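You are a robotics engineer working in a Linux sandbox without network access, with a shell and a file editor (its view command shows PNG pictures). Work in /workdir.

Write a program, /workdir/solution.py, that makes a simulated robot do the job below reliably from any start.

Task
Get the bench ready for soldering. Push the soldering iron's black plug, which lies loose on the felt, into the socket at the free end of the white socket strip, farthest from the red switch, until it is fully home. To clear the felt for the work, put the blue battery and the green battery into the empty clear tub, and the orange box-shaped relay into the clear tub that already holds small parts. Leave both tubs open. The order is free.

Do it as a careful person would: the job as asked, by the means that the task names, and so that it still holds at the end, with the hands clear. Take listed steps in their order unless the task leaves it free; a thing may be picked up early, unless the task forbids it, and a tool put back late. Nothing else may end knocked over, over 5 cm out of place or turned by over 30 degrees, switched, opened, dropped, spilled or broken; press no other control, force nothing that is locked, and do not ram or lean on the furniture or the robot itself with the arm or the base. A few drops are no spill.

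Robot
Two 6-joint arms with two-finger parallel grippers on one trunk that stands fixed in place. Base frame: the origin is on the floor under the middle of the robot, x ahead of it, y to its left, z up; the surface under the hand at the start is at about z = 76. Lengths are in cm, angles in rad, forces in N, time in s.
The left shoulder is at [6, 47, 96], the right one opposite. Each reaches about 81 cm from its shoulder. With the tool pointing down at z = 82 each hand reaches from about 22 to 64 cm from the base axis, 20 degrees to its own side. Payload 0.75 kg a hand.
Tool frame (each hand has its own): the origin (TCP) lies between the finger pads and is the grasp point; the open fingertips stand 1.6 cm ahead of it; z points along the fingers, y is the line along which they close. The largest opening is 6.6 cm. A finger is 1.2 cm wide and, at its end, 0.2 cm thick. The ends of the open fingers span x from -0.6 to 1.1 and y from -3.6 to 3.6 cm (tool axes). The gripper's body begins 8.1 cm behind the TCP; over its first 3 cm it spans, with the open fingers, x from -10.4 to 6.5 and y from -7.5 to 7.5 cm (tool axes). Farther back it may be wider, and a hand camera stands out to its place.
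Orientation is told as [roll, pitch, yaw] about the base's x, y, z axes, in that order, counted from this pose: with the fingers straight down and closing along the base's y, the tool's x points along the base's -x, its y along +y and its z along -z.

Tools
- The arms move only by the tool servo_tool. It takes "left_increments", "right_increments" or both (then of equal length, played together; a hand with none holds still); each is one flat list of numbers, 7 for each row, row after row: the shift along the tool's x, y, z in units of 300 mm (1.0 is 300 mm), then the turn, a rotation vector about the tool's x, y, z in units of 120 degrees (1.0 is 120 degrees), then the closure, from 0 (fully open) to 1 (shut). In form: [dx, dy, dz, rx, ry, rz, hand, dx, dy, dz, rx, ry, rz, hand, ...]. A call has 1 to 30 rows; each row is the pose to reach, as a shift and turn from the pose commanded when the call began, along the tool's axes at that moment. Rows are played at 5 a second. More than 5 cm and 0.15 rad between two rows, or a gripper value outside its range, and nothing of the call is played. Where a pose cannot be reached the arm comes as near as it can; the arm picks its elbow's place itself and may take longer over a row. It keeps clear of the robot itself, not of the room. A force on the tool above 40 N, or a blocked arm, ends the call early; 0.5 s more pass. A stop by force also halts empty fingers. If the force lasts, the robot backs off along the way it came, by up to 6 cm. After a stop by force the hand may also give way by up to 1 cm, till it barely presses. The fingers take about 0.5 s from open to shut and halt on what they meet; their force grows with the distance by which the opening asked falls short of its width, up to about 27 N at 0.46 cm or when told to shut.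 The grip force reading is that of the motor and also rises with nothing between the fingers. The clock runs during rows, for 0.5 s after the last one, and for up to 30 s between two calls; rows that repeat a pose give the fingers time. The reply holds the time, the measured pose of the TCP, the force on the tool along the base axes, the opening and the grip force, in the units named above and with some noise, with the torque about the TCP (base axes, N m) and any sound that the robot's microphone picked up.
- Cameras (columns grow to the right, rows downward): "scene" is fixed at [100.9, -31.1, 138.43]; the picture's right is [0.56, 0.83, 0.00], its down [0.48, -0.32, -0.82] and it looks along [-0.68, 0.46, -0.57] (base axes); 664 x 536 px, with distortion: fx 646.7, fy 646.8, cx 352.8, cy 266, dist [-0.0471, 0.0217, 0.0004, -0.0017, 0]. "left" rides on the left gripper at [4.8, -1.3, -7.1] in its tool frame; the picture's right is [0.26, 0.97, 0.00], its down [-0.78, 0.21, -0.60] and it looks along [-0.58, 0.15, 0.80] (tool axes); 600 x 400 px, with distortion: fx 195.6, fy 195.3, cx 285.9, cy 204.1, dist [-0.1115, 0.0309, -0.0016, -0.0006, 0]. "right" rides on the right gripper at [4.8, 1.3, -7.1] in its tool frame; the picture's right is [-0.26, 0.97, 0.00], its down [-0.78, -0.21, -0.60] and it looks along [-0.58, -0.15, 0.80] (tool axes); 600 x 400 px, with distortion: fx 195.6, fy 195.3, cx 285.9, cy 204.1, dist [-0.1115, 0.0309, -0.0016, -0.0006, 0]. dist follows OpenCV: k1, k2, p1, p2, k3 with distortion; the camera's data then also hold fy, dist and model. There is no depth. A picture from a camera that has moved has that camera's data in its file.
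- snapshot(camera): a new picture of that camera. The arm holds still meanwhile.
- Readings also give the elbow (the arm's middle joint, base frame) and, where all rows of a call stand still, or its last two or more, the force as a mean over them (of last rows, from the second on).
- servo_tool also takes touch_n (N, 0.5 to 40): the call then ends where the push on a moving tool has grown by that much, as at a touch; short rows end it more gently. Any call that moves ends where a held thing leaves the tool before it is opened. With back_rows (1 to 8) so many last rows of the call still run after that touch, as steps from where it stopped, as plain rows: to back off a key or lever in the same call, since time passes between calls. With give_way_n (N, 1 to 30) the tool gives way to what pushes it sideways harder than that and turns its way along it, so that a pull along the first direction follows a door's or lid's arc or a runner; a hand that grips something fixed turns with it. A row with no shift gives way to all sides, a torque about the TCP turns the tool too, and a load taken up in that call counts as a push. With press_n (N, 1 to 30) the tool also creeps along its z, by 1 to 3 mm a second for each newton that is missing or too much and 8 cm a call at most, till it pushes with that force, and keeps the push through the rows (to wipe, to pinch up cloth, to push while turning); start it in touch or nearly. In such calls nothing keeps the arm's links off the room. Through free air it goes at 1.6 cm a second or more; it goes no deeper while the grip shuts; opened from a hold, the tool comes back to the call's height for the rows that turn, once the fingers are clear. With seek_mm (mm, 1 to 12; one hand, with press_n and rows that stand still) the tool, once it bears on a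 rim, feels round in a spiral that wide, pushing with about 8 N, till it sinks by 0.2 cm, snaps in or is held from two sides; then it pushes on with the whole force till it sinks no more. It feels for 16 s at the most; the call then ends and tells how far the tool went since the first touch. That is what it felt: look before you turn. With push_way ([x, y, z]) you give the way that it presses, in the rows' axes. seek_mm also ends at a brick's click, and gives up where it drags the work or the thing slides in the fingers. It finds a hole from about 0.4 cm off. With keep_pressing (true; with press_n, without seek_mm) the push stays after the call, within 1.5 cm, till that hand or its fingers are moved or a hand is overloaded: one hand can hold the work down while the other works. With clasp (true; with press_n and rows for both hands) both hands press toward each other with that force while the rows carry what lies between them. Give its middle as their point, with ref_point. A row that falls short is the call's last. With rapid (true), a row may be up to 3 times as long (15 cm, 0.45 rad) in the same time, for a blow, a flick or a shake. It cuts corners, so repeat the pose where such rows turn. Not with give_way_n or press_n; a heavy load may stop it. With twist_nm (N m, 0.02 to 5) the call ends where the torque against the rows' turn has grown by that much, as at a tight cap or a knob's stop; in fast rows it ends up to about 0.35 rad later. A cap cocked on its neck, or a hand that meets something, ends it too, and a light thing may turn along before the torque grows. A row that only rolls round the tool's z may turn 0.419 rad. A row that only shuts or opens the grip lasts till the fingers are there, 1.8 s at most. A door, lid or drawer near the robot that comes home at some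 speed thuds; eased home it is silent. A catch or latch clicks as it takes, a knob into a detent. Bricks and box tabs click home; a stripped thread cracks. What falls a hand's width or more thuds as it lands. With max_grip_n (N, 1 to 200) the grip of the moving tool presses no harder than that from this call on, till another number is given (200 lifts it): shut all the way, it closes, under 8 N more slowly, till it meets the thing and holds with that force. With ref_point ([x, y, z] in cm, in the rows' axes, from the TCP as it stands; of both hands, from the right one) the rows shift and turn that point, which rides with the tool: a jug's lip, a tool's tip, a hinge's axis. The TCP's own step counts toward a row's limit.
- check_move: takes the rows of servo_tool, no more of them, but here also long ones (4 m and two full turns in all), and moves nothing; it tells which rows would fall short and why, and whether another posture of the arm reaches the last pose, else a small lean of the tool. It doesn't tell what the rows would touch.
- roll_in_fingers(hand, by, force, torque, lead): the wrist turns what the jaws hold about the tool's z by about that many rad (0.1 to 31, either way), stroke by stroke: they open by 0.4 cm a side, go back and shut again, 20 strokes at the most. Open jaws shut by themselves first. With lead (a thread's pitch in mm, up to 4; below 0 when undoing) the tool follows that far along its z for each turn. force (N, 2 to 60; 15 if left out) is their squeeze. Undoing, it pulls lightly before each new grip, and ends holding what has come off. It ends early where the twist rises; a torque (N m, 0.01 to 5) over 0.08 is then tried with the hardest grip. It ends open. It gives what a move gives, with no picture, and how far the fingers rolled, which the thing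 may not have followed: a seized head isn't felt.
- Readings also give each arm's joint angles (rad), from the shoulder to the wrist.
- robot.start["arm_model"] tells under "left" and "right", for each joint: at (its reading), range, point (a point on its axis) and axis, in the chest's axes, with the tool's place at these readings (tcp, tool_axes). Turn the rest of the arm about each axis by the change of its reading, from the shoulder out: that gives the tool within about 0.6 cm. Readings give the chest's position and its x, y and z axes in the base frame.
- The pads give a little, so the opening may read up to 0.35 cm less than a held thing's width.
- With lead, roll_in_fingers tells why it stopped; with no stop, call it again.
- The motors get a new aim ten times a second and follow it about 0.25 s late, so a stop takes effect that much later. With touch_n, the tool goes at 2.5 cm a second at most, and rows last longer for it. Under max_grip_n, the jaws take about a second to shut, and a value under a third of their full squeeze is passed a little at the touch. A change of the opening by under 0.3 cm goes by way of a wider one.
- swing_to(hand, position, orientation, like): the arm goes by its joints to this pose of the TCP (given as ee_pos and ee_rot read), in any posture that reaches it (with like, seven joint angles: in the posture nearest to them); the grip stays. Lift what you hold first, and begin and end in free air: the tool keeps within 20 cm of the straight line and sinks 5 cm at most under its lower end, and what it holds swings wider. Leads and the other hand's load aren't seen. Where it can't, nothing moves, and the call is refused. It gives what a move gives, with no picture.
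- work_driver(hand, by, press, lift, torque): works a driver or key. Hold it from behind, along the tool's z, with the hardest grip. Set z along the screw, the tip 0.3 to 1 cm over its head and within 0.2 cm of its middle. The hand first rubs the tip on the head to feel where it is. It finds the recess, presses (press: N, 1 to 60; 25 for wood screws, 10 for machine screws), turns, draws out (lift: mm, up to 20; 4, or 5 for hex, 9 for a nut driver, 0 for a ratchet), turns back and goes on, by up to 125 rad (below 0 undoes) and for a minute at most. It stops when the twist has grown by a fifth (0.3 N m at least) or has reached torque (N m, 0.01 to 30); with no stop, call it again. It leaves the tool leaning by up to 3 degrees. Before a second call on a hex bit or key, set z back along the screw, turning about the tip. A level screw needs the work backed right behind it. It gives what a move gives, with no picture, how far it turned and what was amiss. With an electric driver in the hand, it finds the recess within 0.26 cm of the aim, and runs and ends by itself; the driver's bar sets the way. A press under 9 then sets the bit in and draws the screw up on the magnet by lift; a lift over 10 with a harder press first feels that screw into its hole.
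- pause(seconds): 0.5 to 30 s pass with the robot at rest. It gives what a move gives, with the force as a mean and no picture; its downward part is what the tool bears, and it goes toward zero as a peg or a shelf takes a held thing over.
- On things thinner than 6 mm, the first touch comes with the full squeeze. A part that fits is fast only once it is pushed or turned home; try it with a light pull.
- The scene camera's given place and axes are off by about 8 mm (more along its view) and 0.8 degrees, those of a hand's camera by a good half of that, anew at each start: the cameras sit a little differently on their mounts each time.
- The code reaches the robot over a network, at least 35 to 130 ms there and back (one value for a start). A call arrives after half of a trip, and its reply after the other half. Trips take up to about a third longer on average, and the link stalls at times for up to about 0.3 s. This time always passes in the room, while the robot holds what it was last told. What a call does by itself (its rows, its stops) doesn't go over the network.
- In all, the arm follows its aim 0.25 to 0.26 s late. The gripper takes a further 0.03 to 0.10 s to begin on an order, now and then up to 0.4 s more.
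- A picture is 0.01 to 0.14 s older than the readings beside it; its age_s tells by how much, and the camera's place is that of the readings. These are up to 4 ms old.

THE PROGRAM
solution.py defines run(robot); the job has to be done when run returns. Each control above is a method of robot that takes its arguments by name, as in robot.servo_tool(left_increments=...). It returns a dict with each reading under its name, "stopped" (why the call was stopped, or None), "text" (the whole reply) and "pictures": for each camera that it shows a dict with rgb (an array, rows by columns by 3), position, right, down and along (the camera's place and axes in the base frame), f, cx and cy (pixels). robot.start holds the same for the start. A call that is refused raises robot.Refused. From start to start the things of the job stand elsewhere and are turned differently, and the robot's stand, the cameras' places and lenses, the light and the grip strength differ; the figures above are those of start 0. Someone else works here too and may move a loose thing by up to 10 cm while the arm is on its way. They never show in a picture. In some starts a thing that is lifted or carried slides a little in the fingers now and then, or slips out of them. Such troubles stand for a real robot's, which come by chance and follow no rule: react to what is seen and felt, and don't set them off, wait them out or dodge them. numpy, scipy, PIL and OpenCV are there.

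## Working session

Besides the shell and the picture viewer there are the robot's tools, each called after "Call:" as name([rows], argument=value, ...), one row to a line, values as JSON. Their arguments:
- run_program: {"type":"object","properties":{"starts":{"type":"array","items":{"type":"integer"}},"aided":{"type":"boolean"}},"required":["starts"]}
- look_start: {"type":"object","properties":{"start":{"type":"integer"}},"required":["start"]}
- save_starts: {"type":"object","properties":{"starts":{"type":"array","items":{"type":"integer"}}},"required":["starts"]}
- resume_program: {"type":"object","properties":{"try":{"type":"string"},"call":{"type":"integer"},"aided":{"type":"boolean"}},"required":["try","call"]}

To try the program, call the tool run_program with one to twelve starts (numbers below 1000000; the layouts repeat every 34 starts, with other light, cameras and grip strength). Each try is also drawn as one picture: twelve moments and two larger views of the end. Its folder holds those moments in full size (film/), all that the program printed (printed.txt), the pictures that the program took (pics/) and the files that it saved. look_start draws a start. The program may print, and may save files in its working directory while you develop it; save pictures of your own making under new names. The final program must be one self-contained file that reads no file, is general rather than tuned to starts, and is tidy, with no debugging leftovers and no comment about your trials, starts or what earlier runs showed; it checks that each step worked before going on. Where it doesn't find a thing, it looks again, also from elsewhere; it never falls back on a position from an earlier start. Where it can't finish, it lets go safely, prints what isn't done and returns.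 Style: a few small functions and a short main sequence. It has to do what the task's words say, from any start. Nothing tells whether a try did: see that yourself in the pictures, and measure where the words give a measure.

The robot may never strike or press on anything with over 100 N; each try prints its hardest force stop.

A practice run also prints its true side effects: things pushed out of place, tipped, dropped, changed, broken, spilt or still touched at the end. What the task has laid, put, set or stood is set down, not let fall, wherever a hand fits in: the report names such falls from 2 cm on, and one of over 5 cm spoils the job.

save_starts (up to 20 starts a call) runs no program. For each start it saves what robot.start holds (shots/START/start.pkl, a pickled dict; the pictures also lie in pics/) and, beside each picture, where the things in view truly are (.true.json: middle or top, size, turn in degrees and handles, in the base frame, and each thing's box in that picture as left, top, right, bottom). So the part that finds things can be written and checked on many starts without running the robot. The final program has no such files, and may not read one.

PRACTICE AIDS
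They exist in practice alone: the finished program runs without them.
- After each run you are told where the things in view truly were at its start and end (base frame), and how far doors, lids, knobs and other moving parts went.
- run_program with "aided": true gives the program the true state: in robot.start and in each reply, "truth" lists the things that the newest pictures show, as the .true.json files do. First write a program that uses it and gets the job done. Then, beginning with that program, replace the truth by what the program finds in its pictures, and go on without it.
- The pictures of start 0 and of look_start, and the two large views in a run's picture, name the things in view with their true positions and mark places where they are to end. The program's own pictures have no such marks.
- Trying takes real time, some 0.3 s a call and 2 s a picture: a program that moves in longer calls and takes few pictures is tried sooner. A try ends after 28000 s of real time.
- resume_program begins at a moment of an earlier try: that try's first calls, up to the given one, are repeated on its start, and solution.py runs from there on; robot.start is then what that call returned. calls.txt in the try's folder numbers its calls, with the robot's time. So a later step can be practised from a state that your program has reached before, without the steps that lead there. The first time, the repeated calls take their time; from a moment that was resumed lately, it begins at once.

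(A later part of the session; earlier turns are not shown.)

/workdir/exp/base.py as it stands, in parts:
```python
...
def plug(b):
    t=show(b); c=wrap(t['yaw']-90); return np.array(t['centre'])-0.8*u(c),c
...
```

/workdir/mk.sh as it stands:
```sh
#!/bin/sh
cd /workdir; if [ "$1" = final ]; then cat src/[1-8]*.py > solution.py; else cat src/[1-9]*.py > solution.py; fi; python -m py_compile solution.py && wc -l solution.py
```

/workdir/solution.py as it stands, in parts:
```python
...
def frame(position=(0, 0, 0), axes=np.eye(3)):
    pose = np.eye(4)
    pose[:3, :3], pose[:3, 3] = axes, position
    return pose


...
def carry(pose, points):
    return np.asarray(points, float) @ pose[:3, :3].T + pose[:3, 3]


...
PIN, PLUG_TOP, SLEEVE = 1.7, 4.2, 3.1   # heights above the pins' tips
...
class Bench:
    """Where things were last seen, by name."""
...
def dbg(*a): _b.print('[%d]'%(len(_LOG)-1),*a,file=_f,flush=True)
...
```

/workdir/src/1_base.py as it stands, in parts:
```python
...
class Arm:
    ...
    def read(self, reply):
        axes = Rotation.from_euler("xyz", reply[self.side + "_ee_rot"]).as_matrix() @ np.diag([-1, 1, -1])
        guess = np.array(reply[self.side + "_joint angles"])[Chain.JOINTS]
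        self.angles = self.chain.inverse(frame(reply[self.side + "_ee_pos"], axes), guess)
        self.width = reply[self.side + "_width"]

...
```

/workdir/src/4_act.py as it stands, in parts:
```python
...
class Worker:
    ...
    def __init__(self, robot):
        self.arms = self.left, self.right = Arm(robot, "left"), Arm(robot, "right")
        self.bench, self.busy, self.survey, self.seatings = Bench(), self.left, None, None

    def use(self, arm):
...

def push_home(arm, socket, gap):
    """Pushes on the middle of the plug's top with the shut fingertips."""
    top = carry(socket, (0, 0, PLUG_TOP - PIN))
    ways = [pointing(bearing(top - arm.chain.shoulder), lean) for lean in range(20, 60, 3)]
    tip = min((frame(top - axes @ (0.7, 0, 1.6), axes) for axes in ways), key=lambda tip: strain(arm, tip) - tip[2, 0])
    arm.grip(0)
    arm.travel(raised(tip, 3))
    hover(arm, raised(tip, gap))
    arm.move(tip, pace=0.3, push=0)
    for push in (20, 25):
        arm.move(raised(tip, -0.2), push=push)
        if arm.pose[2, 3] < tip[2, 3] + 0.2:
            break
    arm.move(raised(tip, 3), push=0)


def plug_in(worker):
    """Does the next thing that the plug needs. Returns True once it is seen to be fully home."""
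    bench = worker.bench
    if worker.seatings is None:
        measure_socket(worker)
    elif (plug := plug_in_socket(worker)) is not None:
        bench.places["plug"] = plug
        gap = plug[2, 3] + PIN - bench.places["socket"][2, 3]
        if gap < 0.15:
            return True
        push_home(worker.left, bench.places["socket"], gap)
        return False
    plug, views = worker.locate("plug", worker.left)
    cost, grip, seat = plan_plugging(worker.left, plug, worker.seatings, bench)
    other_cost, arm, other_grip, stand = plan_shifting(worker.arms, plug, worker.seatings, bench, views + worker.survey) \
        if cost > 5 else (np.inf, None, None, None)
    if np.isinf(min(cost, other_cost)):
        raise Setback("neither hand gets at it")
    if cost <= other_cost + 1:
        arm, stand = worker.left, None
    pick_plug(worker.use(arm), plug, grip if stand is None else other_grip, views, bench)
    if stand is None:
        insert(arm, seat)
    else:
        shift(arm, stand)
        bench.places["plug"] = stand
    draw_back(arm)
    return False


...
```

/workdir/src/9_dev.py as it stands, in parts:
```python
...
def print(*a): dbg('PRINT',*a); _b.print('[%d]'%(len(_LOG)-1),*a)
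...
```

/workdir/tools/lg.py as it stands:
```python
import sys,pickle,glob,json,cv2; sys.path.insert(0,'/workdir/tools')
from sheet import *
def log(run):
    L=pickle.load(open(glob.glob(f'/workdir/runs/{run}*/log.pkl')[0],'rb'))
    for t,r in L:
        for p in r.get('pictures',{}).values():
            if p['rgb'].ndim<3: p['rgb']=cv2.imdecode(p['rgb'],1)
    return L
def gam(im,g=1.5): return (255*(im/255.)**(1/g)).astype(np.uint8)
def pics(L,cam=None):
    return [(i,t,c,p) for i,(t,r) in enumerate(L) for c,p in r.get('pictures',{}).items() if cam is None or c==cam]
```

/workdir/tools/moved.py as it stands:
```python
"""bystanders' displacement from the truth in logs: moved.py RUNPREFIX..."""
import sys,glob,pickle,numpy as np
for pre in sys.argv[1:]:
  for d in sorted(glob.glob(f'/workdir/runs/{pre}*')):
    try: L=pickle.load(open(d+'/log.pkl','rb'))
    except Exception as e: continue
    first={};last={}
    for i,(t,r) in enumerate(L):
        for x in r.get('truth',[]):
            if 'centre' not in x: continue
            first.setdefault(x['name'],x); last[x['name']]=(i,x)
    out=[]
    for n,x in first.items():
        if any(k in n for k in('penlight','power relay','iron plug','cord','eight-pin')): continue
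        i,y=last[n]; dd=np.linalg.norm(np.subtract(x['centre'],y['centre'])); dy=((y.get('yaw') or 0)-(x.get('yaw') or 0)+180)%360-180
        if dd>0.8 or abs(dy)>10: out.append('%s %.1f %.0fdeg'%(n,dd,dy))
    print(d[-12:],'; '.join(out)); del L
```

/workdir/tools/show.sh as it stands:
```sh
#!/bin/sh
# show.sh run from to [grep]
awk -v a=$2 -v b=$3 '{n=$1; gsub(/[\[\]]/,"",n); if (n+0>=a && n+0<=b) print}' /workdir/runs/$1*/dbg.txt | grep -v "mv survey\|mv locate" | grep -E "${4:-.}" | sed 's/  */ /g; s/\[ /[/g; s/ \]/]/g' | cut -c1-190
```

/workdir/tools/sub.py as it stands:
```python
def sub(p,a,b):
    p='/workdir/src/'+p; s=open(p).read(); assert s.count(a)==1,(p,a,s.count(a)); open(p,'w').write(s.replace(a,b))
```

Call:
run_program(starts=[171,172,173,174,175,176], aided=true)

```text
start 171: the program ran to its end; ended at 389 s after 284 calls; force stops 0; side effects: none; picture: runs/028_start171/film.png
truly, at the start (base frame, cm): soldering iron plug middle [60.4, 9.8, 78.1], turned 125.0 degrees; socket middle [65.0, 19.0, 79.6], turned 90.0 degrees; penlight battery middle [35.0, -1.8, 76.7], turned -132.0 degrees; lidded spare tub middle [43.3, 24.2, 78.7], turned -150.0 degrees; penlight battery middle [54.9, 14.0, 76.7], turned -98.0 degrees; orange power relay middle [53.1, -24.5, 77.0], turned -100.0 degrees; clear parts tub middle [49.0, -11.0, 78.8], turned 90.0 degrees; small yellow transformer middle [46.4, -10.2, 77.0], turned 55.0 degrees; black capacitor middle [47.3, -13.3, 77.0], turned -145.0 degrees; blue relay middle [49.1, -11.1, 78.3], turned -128.0 degrees; dark green capacitor middle [47.1, -8.5, 77.0], turned 90.0 degrees; pale yellow disc capacitor middle [48.5, -8.9, 77.6], turned 109.0 degrees; dark purple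 capacitor middle [48.1, -10.8, 77.0], turned 140.0 degrees; black transistor middle [49.0, -13.8, 76.6], turned 140.0 degrees; dark grey inductor middle [48.7, -8.8, 76.9], turned 90.0 degrees; long black capacitor middle [49.9, -11.5, 77.0], turned 142.0 degrees
truly, at the end (base frame, cm): soldering iron plug middle [65.8, 19.0, 80.4], turned 90.0 degrees; socket middle [65.0, 19.0, 79.6], turned 90.0 degrees; penlight battery middle [43.3, 24.0, 77.1], turned -41.0 degrees; lidded spare tub middle [43.1, 23.9, 78.7], turned -150.0 degrees; penlight battery middle [43.2, 24.0, 78.4], turned 39.0 degrees; orange power relay middle [49.5, -10.5, 80.1], turned -51.0 degrees; clear parts tub middle [49.0, -11.0, 78.8], turned 90.0 degrees; cross screwdriver middle [35.0, -45.0, 77.5], turned 90.0 degrees; fume fan middle [44.0, 64.5, 95.9], turned 0.0 degrees; fume fan cord middle [52.9, 47.1, 77.0]; steel tweezers middle [59.2, -35.5, 76.4], turned 90.0 degrees; black transistor middle [49.0, -13.7, 76.6], turned 140.0 degrees; tweezers leg middle [59.8, -36.4, 76.4], turned to -0.0 degrees (shut 0.0, open 5.0); small yellow transformer middle [46.4, -10.1, 77.0], turned 55.0 degrees; blue relay middle [49.1, -10.9, 78.3], turned -128.0 degrees; black flux brush middle [56.9, -22.8, 76.4], turned 93.0 degrees
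truly, parts that move: fume fan vanes turns from 0 (shut) to 180 (open) degrees: -0 at the start, -0 to -0 on the way, -0 at the end; tweezers leg turns from 0 (shut) to 5 (open) degrees: -0 at the start, -0 to -0 on the way, -0 at the end; fume fan speed dial turns from 0 (shut) to 120 (open) degrees: 0 at the start, 0 to 0 on the way, 0 at the end; bench mains switch turns from -12 (shut) to 12 (open) degrees: -12 at the start, -12 to -12 on the way, -12 at the end; multimeter dial turns from 0 (shut) to 180 (open) degrees: 0 at the start, 0 to 0 on the way, 0 at the end; bottom right parts cabinet drawer slides from 0 (shut) to 125 (open) mm: 0 at the start, 0 to 0 on the way, 0 at the end; third right parts cabinet drawer slides from 0 (shut) to 125 (open) mm: 0 at the start, 0 to 0 on the way, 0 at the end
[284] The bench is ready.

start 172: the program ran to its end; ended at 383 s after 284 calls; force stops 0; side effects: none; picture: runs/028_start172/film.png
truly, at the start (base frame, cm): soldering iron plug middle [51.7, 0.7, 78.1], turned 35.0 degrees; socket middle [65.0, 14.0, 79.6], turned 90.0 degrees; penlight battery middle [34.2, 9.8, 76.7], turned 0.0 degrees; lidded spare tub middle [34.5, 21.2, 78.7], turned 117.0 degrees; penlight battery middle [56.2, 16.6, 76.7], turned -157.0 degrees; orange power relay middle [30.5, -31.3, 77.0], turned -86.0 degrees; clear parts tub middle [49.0, -16.0, 78.8], turned 90.0 degrees; small yellow transformer middle [46.4, -15.2, 77.0], turned 55.0 degrees; dark green capacitor middle [47.1, -13.5, 77.0], turned 90.0 degrees; blue relay middle [49.1, -16.1, 78.3], turned -128.0 degrees; pale yellow disc capacitor middle [48.5, -13.9, 77.6], turned 109.0 degrees; black capacitor middle [47.3, -18.3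, 77.0], turned -145.0 degrees; dark purple capacitor middle [48.1, -15.8, 77.0], turned 140.0 degrees; dark grey inductor middle [48.7, -13.8, 76.9], turned 90.0 degrees; long black capacitor middle [49.9, -16.5, 77.0], turned 142.0 degrees; black transistor middle [49.0, -18.8, 76.6], turned 140.0 degrees
truly, at the end (base frame, cm): soldering iron plug middle [65.8, 14.0, 80.4], turned 90.0 degrees; socket middle [65.0, 14.0, 79.6], turned 90.0 degrees; penlight battery middle [34.6, 20.9, 77.1], turned -40.0 degrees; lidded spare tub middle [34.5, 21.2, 78.7], turned 117.0 degrees; penlight battery middle [35.6, 21.9, 78.0], turned -149.0 degrees; orange power relay middle [49.6, -15.6, 80.1], turned -50.0 degrees; clear parts tub middle [49.1, -16.0, 78.8], turned 90.0 degrees; fume fan vanes middle [44.0, 55.3, 102.5], turned to -0.0 degrees (shut 0.0, open 180.0); cross screwdriver middle [35.0, -50.0, 77.5], turned 90.0 degrees; fume fan middle [44.0, 59.5, 95.9], turned 0.0 degrees; fume fan speed dial middle [44.0, 52.5, 80.7], turned to 0.0 degrees (shut 0.0, open 120.0); third right parts cabinet drawer middle [11.5, 65.9, 102.2], slid to 0.0 (shut 0.0, open 12.5); second right parts cabinet drawer middle [11.5, 65.9, 109.5], slid to 0.0 (shut 0.0, open 12.5); bottom right parts cabinet drawer middle [11.5, 65.9, 94.9], slid to 0.0 (shut 0.0, open 12.5); top right parts cabinet drawer middle [11.5, 65.9, 116.8], slid to 0.0 (shut 0.0, open 12.5); fume fan cord middle [52.9, 42.1, 77.0]
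truly, parts that move: fume fan vanes turns from 0 (shut) to 180 (open) degrees: -0 at the start, -0 to -0 on the way, -0 at the end; fume fan speed dial turns from 0 (shut) to 120 (open) degrees: 0 at the start, 0 to 0 on the way, 0 at the end; second right parts cabinet drawer slides from 0 (shut) to 125 (open) mm: 0 at the start, 0 to 0 on the way, 0 at the end; bottom right parts cabinet drawer slides from 0 (shut) to 125 (open) mm: 0 at the start, 0 to 0 on the way, 0 at the end; top right parts cabinet drawer slides from 0 (shut) to 125 (open) mm: 0 at the start, 0 to 0 on the way, 0 at the end; tweezers leg turns from 0 (shut) to 5 (open) degrees: -0 at the start, -0 to -0 on the way, -0 at the end; bench mains switch turns from -12 (shut) to 12 (open) degrees: -12 at the start, -12 to -12 on the way, -12 at the end; multimeter dial turns from 0 (shut) to 180 (open) degrees: 0 at the start, 0 to 0 on the way, 0 at the end
[284] The bench is ready.

start 173: the program ran to its end; ended at 447 s after 326 calls; force stops 0; side effects: none; picture: runs/028_start173/film.png
truly, at the start (base frame, cm): soldering iron plug middle [45.9, -2.4, 78.1], turned 77.0 degrees; socket middle [65.0, 19.0, 79.6], turned 90.0 degrees; penlight battery middle [34.1, 1.0, 76.7], turned -17.0 degrees; lidded spare tub middle [33.8, 13.7, 78.7], turned -159.0 degrees; penlight battery middle [52.4, 22.8, 76.7], turned 142.0 degrees; orange power relay middle [41.2, -34.3, 77.0], turned 103.0 degrees; clear parts tub middle [49.0, -11.0, 78.8], turned 90.0 degrees; black capacitor middle [47.3, -13.3, 77.0], turned -145.0 degrees; blue relay middle [49.1, -11.1, 78.3], turned -128.0 degrees; small yellow transformer middle [46.4, -10.2, 77.0], turned 55.0 degrees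; black transistor middle [49.0, -13.8, 76.6], turned 140.0 degrees; dark purple capacitor middle [48.1, -10.8, 77.0], turned 140.0 degrees; pale yellow disc capacitor middle [48.5, -8.9, 77.6], turned 109.0 degrees; grey box fuse middle [50.1, -14.0, 76.6], turned 70.0 degrees; long black capacitor middle [49.9, -11.5, 77.0], turned 142.0 degrees; dark grey inductor middle [48.7, -8.8, 76.9], turned 90.0 degrees
truly, at the end (base frame, cm): soldering iron plug middle [65.8, 18.9, 80.5], turned 90.0 degrees; socket middle [65.0, 19.0, 79.6], turned 90.0 degrees; penlight battery middle [34.0, 13.6, 77.1], turned -60.0 degrees; lidded spare tub middle [33.8, 13.6, 78.7], turned -158.0 degrees; penlight battery middle [32.5, 12.8, 77.9], turned -162.0 degrees; orange power relay middle [49.2, -10.8, 80.1], turned 110.0 degrees; clear parts tub middle [49.0, -11.0, 78.8], turned 90.0 degrees; cross screwdriver middle [35.0, -45.0, 77.5], turned 90.0 degrees; fume fan middle [44.0, 64.5, 95.9], turned 0.0 degrees; fume fan cord middle [52.9, 47.1, 77.0]; steel tweezers middle [59.2, -35.5, 76.4], turned 90.0 degrees; tweezers leg middle [59.8, -36.4, 76.4], turned to -0.0 degrees (shut 0.0, open 5.0); grey box fuse middle [50.2, -14.0, 76.6], turned 70.0 degrees; blue relay middle [49.1, -10.9, 78.3], turned -128.0 degrees; small yellow transformer middle [46.4, -10.1, 77.0], turned 55.0 degrees; black flux brush middle [56.9, -22.8, 76.4], turned 93.0 degrees
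truly, parts that move: fume fan vanes turns from 0 (shut) to 180 (open) degrees: -0 at the start, -0 to -0 on the way, -0 at the end; tweezers leg turns from 0 (shut) to 5 (open) degrees: -0 at the start, -0 to -0 on the way, -0 at the end; fume fan speed dial turns from 0 (shut) to 120 (open) degrees: 0 at the start, 0 to 0 on the way, 0 at the end; bench mains switch turns from -12 (shut) to 12 (open) degrees: -12 at the start, -12 to -12 on the way, -12 at the end; multimeter dial turns from 0 (shut) to 180 (open) degrees: 0 at the start, 0 to 0 on the way, 0 at the end
[254] plug: it does not sit in the fingers as it should
[326] The bench is ready.

start 174: the program ran to its end; ended at 445 s after 322 calls; force stops 0; side effects: none; picture: runs/028_start174/film.png
truly, at the start (base frame, cm): soldering iron plug middle [57.8, 10.9, 78.1], turned 18.0 degrees; socket middle [65.0, 19.0, 79.6], turned 90.0 degrees; penlight battery middle [32.7, -3.6, 76.7], turned -147.0 degrees; lidded spare tub middle [36.5, 15.6, 78.7], turned -97.0 degrees; penlight battery middle [52.9, 21.1, 76.7], turned -155.0 degrees; orange power relay middle [44.3, -27.9, 77.0], turned -4.0 degrees; clear parts tub middle [49.0, -11.0, 78.8], turned 90.0 degrees; small yellow transformer middle [46.4, -10.2, 77.0], turned 55.0 degrees; blue relay middle [49.1, -11.1, 78.3], turned -128.0 degrees; black capacitor middle [47.3, -13.3, 77.0], turned -145.0 degrees; dark green capacitor middle [47.1, -8.5, 77.0], turned 90.0 degrees; pale yellow disc capacitor middle [48.5, -8.9, 77.6], turned 109.0 degrees; dark purple capacitor middle [48.1, -10.8, 77.0], turned 140.0 degrees; black transistor middle [49.0, -13.8, 76.6], turned 140.0 degrees; long black capacitor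 middle [49.9, -11.5, 77.0], turned 142.0 degrees; black flux brush middle [56.9, -22.8, 76.4], turned 93.0 degrees
truly, at the end (base frame, cm): soldering iron plug middle [65.8, 19.0, 80.4], turned 90.0 degrees; socket middle [65.0, 19.0, 79.6], turned 90.0 degrees; penlight battery middle [36.4, 15.6, 77.1], turned -40.0 degrees; lidded spare tub middle [36.6, 15.5, 78.7], turned -96.0 degrees; penlight battery middle [36.5, 15.8, 78.4], turned 60.0 degrees; orange power relay middle [49.0, -10.9, 80.1], turned -70.0 degrees; clear parts tub middle [49.1, -11.0, 78.8], turned 90.0 degrees; cross screwdriver middle [35.0, -45.0, 77.5], turned 90.0 degrees; fume fan middle [44.0, 64.5, 95.9], turned 0.0 degrees; fume fan cord middle [52.9, 47.1, 77.0]; black capacitor middle [47.4, -13.3, 77.0], turned -145.0 degrees; black transistor middle [49.0, -13.7, 76.6], turned 140.0 degrees; steel tweezers middle [59.2, -35.5, 76.4], turned 90.0 degrees; tweezers leg middle [59.8, -36.4, 76.4], turned to -0.0 degrees (shut 0.0, open 5.0); blue relay middle [49.1, -10.9, 78.3], turned -128.0 degrees; small yellow transformer middle [46.5, -10.1, 77.0], turned 55.0 degrees
truly, parts that move: fume fan vanes turns from 0 (shut) to 180 (open) degrees: -0 at the start, -0 to -0 on the way, -0 at the end; tweezers leg turns from 0 (shut) to 5 (open) degrees: -0 at the start, -0 to -0 on the way, -0 at the end; fume fan speed dial turns from 0 (shut) to 120 (open) degrees: 0 at the start, 0 to 0 on the way, 0 at the end; multimeter dial turns from 0 (shut) to 180 (open) degrees: 0 at the start, 0 to 0 on the way, 0 at the end; bench mains switch turns from -12 (shut) to 12 (open) degrees: -12 at the start, -12 to -12 on the way, -12 at the end; third right parts cabinet drawer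 slides from 0 (shut) to 125 (open) mm: 0 at the start, 0 to 0 on the way, 0 at the end; bottom right parts cabinet drawer slides from 0 (shut) to 125 (open) mm: 0 at the start, 0 to 0 on the way, 0 at the end
[322] The bench is ready.

start 175: the program ran to its end; ended at 386 s after 281 calls; force stops 0; side effects: none; picture: runs/028_start175/film.png
truly, at the start (base frame, cm): soldering iron plug middle [57.8, 7.0, 78.1], turned 124.0 degrees; socket middle [65.0, 19.0, 79.6], turned 90.0 degrees; penlight battery middle [47.1, 2.6, 76.7], turned -167.0 degrees; lidded spare tub middle [38.9, 21.2, 78.7], turned -12.0 degrees; penlight battery middle [51.2, 14.1, 76.7], turned 83.0 degrees; orange power relay middle [33.6, -23.3, 77.0], turned 54.0 degrees; clear parts tub middle [49.0, -11.0, 78.8], turned 90.0 degrees; small yellow transformer middle [46.4, -10.2, 77.0], turned 55.0 degrees; blue relay middle [49.1, -11.1, 78.3], turned -128.0 degrees; dark green capacitor middle [47.1, -8.5, 77.0], turned 90.0 degrees; black capacitor middle [47.3, -13.3, 77.0], turned -145.0 degrees; pale yellow disc capacitor middle [48.5, -8.9, 77.6], turned 109.0 degrees; dark purple capacitor middle [48.1, -10.8, 77.0], turned 140.0 degrees; dark grey inductor middle [48.7, -8.8, 76.9], turned 90.0 degrees; black transistor middle [49.0, -13.8, 76.6], turned 140.0 degrees; long black capacitor middle [49.9, -11.5, 77.0], turned 142.0 degrees
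truly, at the end (base frame, cm): soldering iron plug middle [65.8, 19.0, 80.4], turned 90.0 degrees; socket middle [65.0, 19.0, 79.6], turned 90.0 degrees; penlight battery middle [39.2, 21.1, 77.1], turned 140.0 degrees; lidded spare tub middle [39.0, 21.2, 78.7], turned -12.0 degrees; penlight battery middle [39.0, 21.4, 78.4], turned -140.0 degrees; orange power relay middle [49.5, -10.4, 80.1], turned 130.0 degrees; clear parts tub middle [49.1, -10.9, 78.8], turned 90.0 degrees; cross screwdriver middle [35.0, -45.0, 77.5], turned 90.0 degrees; fume fan middle [44.0, 64.5, 95.9], turned 0.0 degrees; fume fan cord middle [52.9, 47.1, 77.0]; black capacitor middle [47.4, -13.3, 77.0], turned -145.0 degrees; steel tweezers middle [59.2, -35.5, 76.4], turned 90.0 degrees; black transistor middle [49.1, -13.7, 76.6], turned 140.0 degrees; tweezers leg middle [59.8, -36.4, 76.4], turned to -0.0 degrees (shut 0.0, open 5.0); grey box fuse middle [50.2, -14.0, 76.6], turned 70.0 degrees; small yellow transformer middle [46.5, -10.1, 77.0], turned 55.0 degrees
truly, parts that move: fume fan vanes turns from 0 (shut) to 180 (open) degrees: -0 at the start, -0 to -0 on the way, -0 at the end; fume fan speed dial turns from 0 (shut) to 120 (open) degrees: 0 at the start, 0 to 0 on the way, 0 at the end; tweezers leg turns from 0 (shut) to 5 (open) degrees: -0 at the start, -0 to -0 on the way, -0 at the end; bench mains switch turns from -12 (shut) to 12 (open) degrees: -12 at the start, -12 to -12 on the way, -12 at the end; multimeter dial turns from 0 (shut) to 180 (open) degrees: 0 at the start, 0 to 0 on the way, 0 at the end; bottom right parts cabinet drawer slides from 0 (shut) to 125 (open) mm: 0 at the start, 0 to 0 on the way, 0 at the end
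[281] The bench is ready.

start 176: the program ran to its end; ended at 391 s after 284 calls; force stops 0; side effects: none; picture: runs/028_start176/film.png
truly, at the start (base frame, cm): soldering iron plug middle [47.4, 5.5, 78.1], turned -153.0 degrees; socket middle [65.0, 14.0, 79.6], turned 90.0 degrees; penlight battery middle [32.8, -7.6, 76.7], turned -167.0 degrees; lidded spare tub middle [34.3, 16.4, 78.7], turned -116.0 degrees; penlight battery middle [47.0, 20.2, 76.7], turned -162.0 degrees; orange power relay middle [48.7, -38.6, 77.0], turned 179.0 degrees; clear parts tub middle [49.0, -16.0, 78.8], turned 90.0 degrees; small yellow transformer middle [46.4, -15.1, 77.0], turned 55.0 degrees; blue relay middle [49.1, -16.1, 78.3], turned -128.0 degrees; dark green capacitor middle [47.1, -13.5, 77.0], turned 90.0 degrees; pale yellow disc capacitor middle [48.5, -13.9, 77.6], turned 109.0 degrees; black capacitor middle [47.3, -18.3, 77.0], turned -145.0 degrees; dark purple capacitor middle [48.1, -15.8, 77.0], turned 140.0 degrees; long black capacitor middle [49.9, -16.5, 77.0], turned 142.0 degrees; red film capacitor middle [50.1, -13.1, 76.7], turned 160.0 degrees; black flux brush middle [56.9, -27.8, 76.4], turned 93.0 degrees
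truly, at the end (base frame, cm): soldering iron plug middle [64.2, 14.0, 80.4], turned -90.0 degrees; socket middle [65.0, 14.0, 79.6], turned 90.0 degrees; penlight battery middle [34.5, 16.5, 77.1], turned 140.0 degrees; lidded spare tub middle [34.4, 16.4, 78.7], turned -116.0 degrees; penlight battery middle [34.5, 16.4, 78.4], turned 59.0 degrees; orange power relay middle [49.6, -15.3, 80.1], turned 130.0 degrees; clear parts tub middle [49.0, -16.0, 78.8], turned 90.0 degrees; fume fan vanes middle [44.0, 55.3, 102.5], turned to -0.0 degrees (shut 0.0, open 180.0); cross screwdriver middle [35.0, -50.0, 77.5], turned 90.0 degrees; fume fan middle [44.0, 59.5, 95.9], turned 0.0 degrees; fume fan cord middle [52.8, 42.1, 77.0]; black capacitor middle [47.4, -18.3, 77.0], turned -145.0 degrees; small yellow transformer middle [46.5, -15.1, 77.0], turned 55.0 degrees; dark purple capacitor middle [48.2, -15.8, 77.0], turned 140.0 degrees; long black capacitor middle [49.9, -16.4, 77.0], turned 142.0 degrees; pale yellow disc capacitor middle [48.6, -13.8, 77.6], turned 109.0 degrees
truly, parts that move: fume fan vanes turns from 0 (shut) to 180 (open) degrees: -0 at the start, -0 to -0 on the way, -0 at the end; fume fan speed dial turns from 0 (shut) to 120 (open) degrees: 0 at the start, 0 to 0 on the way, 0 at the end; tweezers leg turns from 0 (shut) to 5 (open) degrees: -0 at the start, -0 to -0 on the way, -0 at the end; bench mains switch turns from -12 (shut) to 12 (open) degrees: -12 at the start, -12 to -12 on the way, -12 at the end; multimeter dial turns from 0 (shut) to 180 (open) degrees: 0 at the start, 0 to 0 on the way, 0 at the end; third right parts cabinet drawer slides from 0 (shut) to 125 (open) mm: 0 at the start, 0 to 0 on the way, 0 at the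 end; bottom right parts cabinet drawer slides from 0 (shut) to 125 (open) mm: 0 at the start, 0 to 0 on the way, 0 at the end
[284] The bench is ready.
```

```bash
cd /workdir; tools/show.sh 028_start173 236 326 "push_home\|plug_in_socket\|PRINT\|held \|find_socket\|best_plug\|plan_" | cut -c1-220; python tools/moved.py 028
```

```text
028_start171 
028_start172 
028_start173 insulating tape 1.1 12deg
028_start174 insulating tape 0.9 1deg
028_start175 
028_start176 
```

```bash
cd /workdir && for d in runs/02[234678]*; do s=$(grep "find_socket" $d/dbg.txt | tail -1 | sed 's/.*find_socket *//;s/ y.*//'); p=$(grep "best_plug" $d/dbg.txt | tail -1 | sed 's/.*best_plug *//;s/  */ /g'); echo "${d#runs/} $s $p"; done | cut -c1-170
```

```text
022_start145 [65.   19.11 79.95] [64.98 19.05 78.27] y-0.3 t0.4 0.89 zaxis [-0.25 -0.25] TRUE [([65.8, 19.0, 80.4], 90.0, 1)]
022_start146 [64.47 14.79 79.78] [64.4 14.7 78.1] y-179.9 t1.3 0.91 zaxis [1.25 0.48] TRUE [([64.2, 14.0, 80.4], -90.0, 0)]
022_start147 [64.6  13.78 80.02] [64.55 13.75 78.34] y179.4 t1.2 0.92 zaxis [ 1.08 -0.59] TRUE [([64.2, 14.0, 80.4], -90.0, 1)]
022_start148 [64.74 19.7  79.98] [64.68 19.62 78.31] y0.3 t0.5 0.95 zaxis [0.53 0.11] TRUE [([65.8, 19.0, 80.4], 90.0, 0)]
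022_start149 [65.47 19.19 79.93] [65.41 19.14 78.31] y-0.2 t0.4 0.93 zaxis [ 0.42 -0.1 ] TRUE [([65.8, 19.0, 80.4], 90.0, 1)]
022_start150 [65.55 18.34 80.18] [65.52 18.27 78.52] y-0.8 t0.2 0.93 zaxis [0.14 0.2 ] TRUE [([65.8, 19.0, 80.4], 90.0, 0)]
023_start151 [65.38 20.05 79.81] [65.33 19.97 78.13] y0.5 t1.1 0.96 zaxis [1.02 0.51] TRUE [([65.8, 19.0, 80.4], 90.0, 0)]
023_start152 [65.55 19.67 79.99] [65.5 19.67 78.35] y-179.4 t1.7 0.89 zaxis [ 0.54 -1.58] TRUE [([64.2, 19.0, 80.4], -90.0, 1)]
023_start153 [65.26 19.06 80.09] [65.26 18.96 78.35] y-0.2 t0.5 0.93 zaxis [0.38 0.37] TRUE [([65.8, 19.0, 80.4], 90.0, 0)]
023_start154 [65.01 19.02 80.14] [64.98 18.94 78.42] y-0.3 t0.7 0.95 zaxis [0.64 0.13] TRUE [([65.8, 19.0, 80.4], 90.0, 0)]
023_start155 [65.   19.37 80.01] [64.96 19.35 78.33] y0.3 t0.5 0.92 zaxis [ 0.43 -0.32] TRUE [([65.8, 19.0, 80.4], 90.0, 0)]
023_start159 [65.37 18.63 80.12] [65.3 18.55 78.45] y-0.7 t0.4 0.97 zaxis [ 0.43 -0.05] TRUE [([65.8, 19.0, 80.4], 90.0, 0)]
024_start160 [65.12 18.49 79.95] [65.08 18.44 78.24] y179.6 t1.0 0.89 zaxis [ 0.96 -0.07] TRUE [([64.2, 19.0, 80.4], -90.0, 0)]
024_start161 [65.23 19.18 79.99] [65.19 19.08 78.31] y0.1 t0.5 0.9 zaxis [0.26 0.37] TRUE [([65.8, 19.0, 80.4], 90.0, 0)]
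024_start162 [65.34 18.22 79.97] [65.31 18.12 78.26] y-1.1 t0.6 0.94 zaxis [0.53 0.26] TRUE [([65.8, 19.0, 80.4], 90.0, 0)]
024_start163 [66.12 19.03 79.84] [66.05 18.94 78.2 ] y0.1 t0.9 0.93 zaxis [0.82 0.39] TRUE [([65.8, 19.0, 80.4], 90.0, 0)]
024_start164 [64.39 14.41 79.95] [64.33 14.35 78.31] y-179.8 t0.8 0.83 zaxis [0.69 0.38] TRUE [([64.2, 14.0, 80.4], -90.0, 0)]
024_start165 [65.16 13.98 80.04] [65.11 13.92 78.4 ] y-0.8 t0.9 0.82 zaxis [ 0.47 -0.82] TRUE [([65.8, 13.9, 80.4], 90.0, 1)]
026_start166 [65.35 18.56 79.99] [65.28 18.53 78.33] y179.4 t1.1 0.9 zaxis [1.06 0.31] TRUE [([64.2, 19.0, 80.4], -90.0, 0)]
026_start167 [65.65 18.87 80.05] [65.65 18.76 78.32] y-0.5 t0.5 0.86 zaxis [0.3 0.37] TRUE [([65.8, 19.0, 80.4], 90.0, 0)]
026_start168 [64.11 19.74 79.79] [64.04 19.63 78.08] y0.3 t1.3 0.97 zaxis [1.2 0.55] TRUE [([65.8, 19.0, 80.4], 90.0, 0)]
026_start169 [65.15 19.17 79.91] [65.15 19.08 78.14] y-0.6 t1.3 0.95 zaxis [1.24 0.46] TRUE [([65.8, 19.0, 80.4], 90.0, 0)]
027_start168 [64.08 19.78 79.77] [64.02 19.68 78.08] y0.4 t1.4 0.96 zaxis [1.33 0.37] TRUE [([65.8, 19.0, 80.4], 90.0, 0)]
027_start183 [65.45 19.1  79.95] [65.39 19.02 78.25] y-0.2 t0.5 0.94 zaxis [0.52 0.1 ] TRUE [([65.8, 19.0, 80.4], 90.0, 1)]
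027_start197 [66.16 19.07 79.85] [66.11 19.02 78.13] y0.0 t0.9 0.85 zaxis [0.9 0.18] TRUE [([65.8, 19.0, 80.4], 90.0, 0)]
027_start202 [64.1  19.83 79.86] [64.06 19.81 78.08] y0.3 t1.5 0.98 zaxis [1.42 0.29] TRUE [([65.8, 19.0, 80.4], 90.0, 0)]
028_start171 [65.04 19.76 79.73] [64.98 19.68 78.04] y0.0 t1.1 0.92 zaxis [1.15 0.01] TRUE [([65.8, 19.0, 80.4], 90.0, 1)]
028_start172 [65.03 14.32 79.9 ] [65. 14.24 78.19] y0.2 t1.1 0.89 zaxis [1.05 0.31] TRUE [([65.8, 14.0, 80.4], 90.0, 0)]
028_start173 [64.8  18.88 79.94] [64.77 18.85 78.3 ] y-0.9 t2.2 0.9 zaxis [ 0.58 -2.13] TRUE [([65.8, 18.9, 80.5], 90.0, 2)]
028_start174 [64.35 18.38 79.98] [64.36 18.29 78.25] y-1.2 t0.6 0.93 zaxis [0.21 0.53] TRUE [([65.8, 19.0, 80.4], 90.0, 1)]
028_start175 [64.87 19.01 80.03] [64.84 18.92 78.33] y-0.1 t0.5 0.95 zaxis [0.49 0.1 ] TRUE [([65.8, 19.0, 80.4], 90.0, 0)]
028_start176 [64.78 14.68 79.86] [64.75 14.62 78.14] y-179.9 t1.5 0.92 zaxis [1.47 0.22] TRUE [([64.2, 14.0, 80.4], -90.0, 0)]
```

```bash
cd /workdir && cat tools/show.sh; awk -F'[][]' '$2>=240' runs/028_start173/dbg.txt | grep -E "push_home|plug_in_socket|PRINT|held |find_socket|best_plug|plan_" | sed 's/  */ /g' | cut -c1-200
```

```text
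#!/bin/sh
# show.sh run from to [grep]
awk -v a=$2 -v b=$3 '{n=$1; gsub(/[\[\]]/,"",n); if (n+0>=a && n+0<=b) print}' /workdir/runs/$1*/dbg.txt | grep -v "mv survey\|mv locate" | grep -E "${4:-.}" | sed 's/  */ /g; s/\[ /[/g; s/ \]/]/g' | cut -c1-190
[240] held [44.83 -2.22 76.1 ] y-13.7 t1.6 slid [-0.07 0.05 -0.04] [-0. -0. 0.] share 0.92/1 c [45.67 -2.43 78.17] TRUE [([46.0, -2.4, 78.1], 77.0, 1)]
[245] held [65.03 18.61 82.09] y-0.5 t0.9 slid [0. 0. 0.] [-0. -0. 0.] share 0.43/27 c [65.81 18.62 84.2 ] TRUE [([66.3, 18.6, 82.1], 90.0, 2)]
[254] PRINT plug: it does not sit in the fingers as it should
[257] mv plug_in_socket [61.43 20.5 88.72] err [-0.05 0.19 -0.66] [0.4 0.6 0.3] F [-27.6, 10.3, -2.2] w 6.55
[259] mv plug_in_socket [62.36 20.05 88.94] err [-0.11 0.11 -0.17] [-0.2 0.5 0.1] F [-19.6, 10.1, -1.9] w 6.55
[261] mv plug_in_socket [61.42 20.49 88.72] err [-0.12 0.01 -0.1 ] [-0.2 -0.1 0.1] F [-22.5, 14.3, -1.0] w 6.55
[262] best_plug [64.75 18.92 78.08] y179.7 t2.1 -0.25 zaxis [-1.74 1.09] TRUE [([46.0, -2.5, 78.1], 78.0, 2)]
[262] plug_in_socket None 
[268] best_plug [44.81 -2.44 76.04] y-13.0 t3.0 1.1 zaxis [ 2.97 -0.24] TRUE [([46.0, -2.5, 78.1], 78.0, 2)]
[268] best_plug [44.81 -2.44 76.04] y-13.0 t3.0 1.1 zaxis [ 2.97 -0.24] TRUE [([46.0, -2.5, 78.1], 78.0, 2)]
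[268] plan_plugging 0.12 grip w3.4 az-24 lean33 [64.8 18.88 79.94] y-0.3 t0.0
[285] held [44.7 -2.52 76.17] y-13.2 t3.8 slid [-0.05 0.07 -0.13] [ 1. -0. -1.] share 0.97/1 c [45.61 -2.68 78.22] TRUE [([46.0, -2.6, 78.1], 79.0, 3)]
[290] held [64.71 18.83 81.48] y-0.4 t0.4 slid [-0.01 0.02 0.01] [-0. 0. 0.] share 0.93/1 c [65.5 18.81 83.58] TRUE [([65.7, 18.9, 83.6], 92.0, 1)]
[303] mv plug_in_socket [61.43 20.5 88.72] err [0.06 0.06 0.03] [ 0.1 0.1 -0. ] F [-28.5, 11.2, -2.0] w 6.61
[305] mv plug_in_socket [62.36 20.05 88.94] err [-0.03 0.16 0.09] [ 0.2 0.1 -0.3] F [-26.9, 13.7, -1.9] w 6.61
[307] mv plug_in_socket [61.42 20.49 88.72] err [ 0.08 -0.15 -0.18] [-0.2 -0.2 0.1] F [-26.6, 15.1, -1.5] w 6.61
[308] best_plug [64.75 18.83 78.84] y-0.8 t0.7 0.89 zaxis [ 0.63 -0.23] TRUE [([65.8, 19.0, 81.0], 90.0, 1)]
[308] plug_in_socket [64.75 18.83 78.84] y-0.8 t0.7 
[310] mv push_home [64.57 18.99 87.17] err [-0.15 0.05 0.31] [0.1 0. 0.2] F [5.1, -3.1, 6.6] w 0.0
[311] mv push_home/hover [64.57 18.99 85.77] err [-0.02 0. 0.23] [0.1 0. 0.2] F [5.8, -3.4, 6.8] w 0.0
[312] mv push_home/hover [64.57 18.99 85.47] err [ 0.03 -0.02 0.06] [0.1 0. 0.2] F [5.4, -3.9, 4.8] w 0.0
[313] mv push_home/hover [64.57 18.99 85.27] err [-0.03 0.01 -0.15] [ 0.1 0.3 -0.4] F [-0.5, -0.4, 4.8] w 0.0
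[314] mv push_home/hover [64.57 18.99 85.17] err [-0.02 -0. 0.02] [-0.3 -0. -0.4] F [26.6, -12.4, -4.2] w 0.0
[315] mv push_home [64.57 18.99 84.17] err [0.08 0.07 0.7 ] [-0.1 -0.7 -0.3] F [-8.9, 4.4, 9.2] w 0.0
[316] mv push_home [64.57 18.99 83.97] err [ 0.11 -0.03 0.33] [-0.1 -0.6 -0.1] F [-14.1, 7.7, 26.5] w 0.0
[317] mv push_home [64.57 18.99 87.17] err [ 0.03 -0.1 -0.22] [-0.5 -0.2 0.2] F [0.1, -0.2, -8.1] w 0.0
[319] mv plug_in_socket [61.43 20.5 88.72] err [ 0.05 0.06 -0.36] [-0. 0.2 -0. ] F [-28.6, 10.3, -2.3] w 6.61
[321] mv plug_in_socket [62.36 20.05 88.94] err [-0.09 -0.04 0.06] [ 0.1 -0.1 0.1] F [-26.9, 14.3, -2.6] w 6.61
[323] mv plug_in_socket [61.42 20.49 88.72] err [0.06 0.17 0.05] [ 0. -0.2 0.2] F [-23.8, 12.9, -1.7] w 6.61
[324] best_plug [64.77 18.85 78.3 ] y-0.9 t2.2 0.9 zaxis [ 0.58 -2.13] TRUE [([65.8, 18.9, 80.5], 90.0, 2)]
[324] plug_in_socket [64.77 18.85 78.3 ] y-0.9 t2.2 
[326] PRINT The bench is ready.
```

```bash
cd /workdir && tools/show.sh 028_start173 236 256; cat > /tmp/a.py <<'EOF'
exec(open('/workdir/tools/dev.py').read())
L=log('028_start173')
for k in range(238,256):
    t,r=L[k]; print(k,t[:40],r['time_s'],r['left_width'],r.get('left_grip_force'),[ (x['centre'],x.get('tilt')) for x in r.get('truth',[]) if 'iron plug' in x['name']], r['text'].split('\n')[0][:100] if 'sound' in r['text'] else '')
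ims=[gam(L[k][1]['pictures']['left']['rgb'],1.8)[60:330,150:450] for k in (240,245,285,290)]
cv2.imwrite('view/a.png',cv2.resize(np.hstack(ims),None,fx=1.3,fy=1.3)[...,::-1])
EOF
python /tmp/a.py
```

```text
[236] mv pick_plug [43.83 -1.46 81.31] err [0.08 -0.13 -0.02] [-0.1 -0.4 -0.3] F [-14.4, 18.8, 2.2] w 5.39
[237] mv pick_plug [44.44 -1.96 80.03] err [-0.01 -0.02 0.03] [0.1 -0.1 -0.3] F [-13.4, 19.6, 2.5] w 5.39
[238] mv pick_plug [44.84 -2.29 79.17] err [-0.05 0.06 0.03] [-0.1 0.3 0.] F [-13.0, 17.8, 5.0] w 5.39
[240] held [44.83 -2.22 76.1] y-13.7 t1.6 slid [-0.07 0.05 -0.04] [-0. -0. 0.] share 0.92/1 c [45.67 -2.43 78.17] TRUE [([46.0, -2.4, 78.1], 77.0, 1)]
[241] mv insert [44.91 -2.26 86.] err [0.11 0.03 -0.13] [0.1 -0.1 -0.] F [-3.7, 2.3, -9.8] w 2.87
[242] mv insert [64.8 18.86 86.] err [-0.25 -0.17 -0.12] [-0.2 0.1 -0.1] F [-25.0, 11.2, -0.6] w 2.87
[243] mv insert [64.8 18.86 85.04] err [-0.02 -0.21 0.17] [-0.2 0.1 -0.2] F [-23.0, 9.6, 2.7] w 2.87
[244] mv insert [64.71 18.9 84.44] err [0.28 -0.28 0.75] [-0.6 -0.7 -0.2] F [9.3, -6.6, 9.9] w 2.87
[245] held [65.03 18.61 82.09] y-0.5 t0.9 slid [0. 0. 0.] [-0. -0. 0.] share 0.43/27 c [65.81 18.62 84.2] TRUE [([66.3, 18.6, 82.1], 90.0, 2)]
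[246] mv insert/putting_back/set_down [64.99 18.62 86.] err [0.09 0.16 0.25] [-0.2 0.2 0.5] F [13.0, -5.6, -6.6] w 2.87
[247] mv insert/putting_back/set_down [44.85 -2.28 86.08] err [-0.14 -0.18 -0.41] [0.4 0.2 0.2] F [-14.4, 20.4, -0.2] w 2.87
[248] mv insert/putting_back/set_down [44.85 -2.28 85.58] err [-0.19 -0.01 -0.29] [0.5 -0.2 -0.1] F [15.4, -22.9, -4.9] w 2.87
[249] mv insert/putting_back/set_down [44.85 -2.28 85.58] err [0.09 -0.1 0.19] [-0.1 -0. -0.1] F [1.6, -4.1, -7.4] w 2.87
[250] mv insert/putting_back/set_down [44.85 -2.28 80.63] err [0.03 -0.03 0.65] [-0.6 -0.6 -0.2] F [2.5, -5.1, 9.8] w 2.87
[251] mv insert/putting_back/set_down/lower [44.85 -2.28 80.93] err [0.06 -0.05 0.35] [-0.4 -0.3 -0.] F [-12.8, 18.0, 7.5] w 2.87
[252] mv insert/putting_back/set_down/lower [44.85 -2.28 80.58] err [0.09 -0.06 0.7] [-0.5 -0.4 0.] F [-11.0, 16.6, 11.6] w 2.87
[252] lower 2.15 
[253] mv insert/putting_back/set_down/let_go [44.94 -2.34 81.28] err [0.03 -0.02 0.01] [-0. 0. -0.] F [-2.7, 2.5, 7.8] w 2.87
[254] PRINT plug: it does not sit in the fingers as it should
[255] mv clear_hand [44.87 -2.42 86.] err [-0.04 0.12 0.02] [0.2 0.1 -0.3] F [0.7, 1.0, -7.5] w 3.86
238 servo_tool pick_plug 325.0 5.39 0.0 [([45.9, -2.4, 78.1], 1)] 
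239 servo_tool pick_plug/grip 326.8 3.42 25.9 [([46.0, -2.4, 78.1], 1)] Traceback (most recent call last):
  File "/tmp/a.py", line 4, in <module>
    t,r=L[k]; print(k,t[:40],r['time_s'],r['left_width'],r.get('left_grip_force'),[ (x['centre'],x.get('tilt')) for x in r.get('truth',[]) if 'iron plug' in x['name']], r['text'].split('\n')[0][:100] if 'sound' in r['text'] else '')
                             ~^^^^^^^^^^
KeyError: 'time_s'
```

View /workdir/view/a.png

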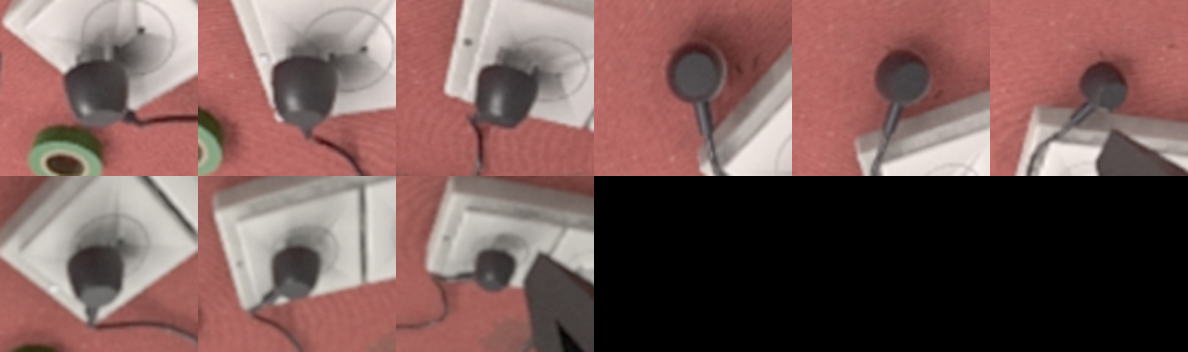

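```bash
cd /workdir && cat > /tmp/e.py <<'EOF'
exec(open('/workdir/tools/sub.py').read())
sub('4_act.py','''        self.bench, self.busy, self.survey, self.seatings = Bench(), self.left, None, None
''','''        self.bench, self.busy, self.survey, self.seatings, self.pushes = Bench(), self.left, None, None, 0
''')
sub('4_act.py','''def push_home(arm, socket, gap):
    """Pushes on the middle of the plug's top with the shut fingertips."""
    top = carry(socket, (0, 0, PLUG_TOP - PIN))
''','''def push_home(arm, socket, gap, cant):
    """Pushes on the plug's top with the shut fingertips: in the middle, or toward the side that stands higher."""
    top = carry(socket, (0, np.clip(-12 * cant, -0.45, 0.45), PLUG_TOP - PIN))
''')
sub('4_act.py','''        bench.places["plug"] = plug
        gap = plug[2, 3] + PIN - bench.places["socket"][2, 3]
        if gap < 0.15:
            return True
        push_home(worker.left, bench.places["socket"], gap)
        return False
''','''        bench.places["plug"], seated = plug, inv(bench.places["socket"]) @ plug
        gap, cant = seated[2, 3] + PIN, seated[1, 2]
        if gap < 0.15 and (abs(cant) < 0.022 or worker.pushes > 2):
            return True
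        worker.pushes += 1
        push_home(worker.left, bench.places["socket"], gap, cant)
        return False
''')
EOF
python /tmp/e.py && ./mk.sh && cat > exp/cant.py <<'EOF'
_ONLY=["plug"]
_ph=push_home; _n=[0]
def push_home(arm,socket,gap,cant):
    _n[0]+=1; dbg('push_home gap %.2f cant %.1f'%(gap,np.degrees(cant)))
    _ph(arm,socket@frame((0,-0.4*(_n[0]==1),0)),gap,cant)
EOF
cat exp/cant.py >> solution.py
```

```text
1452 solution.py
```

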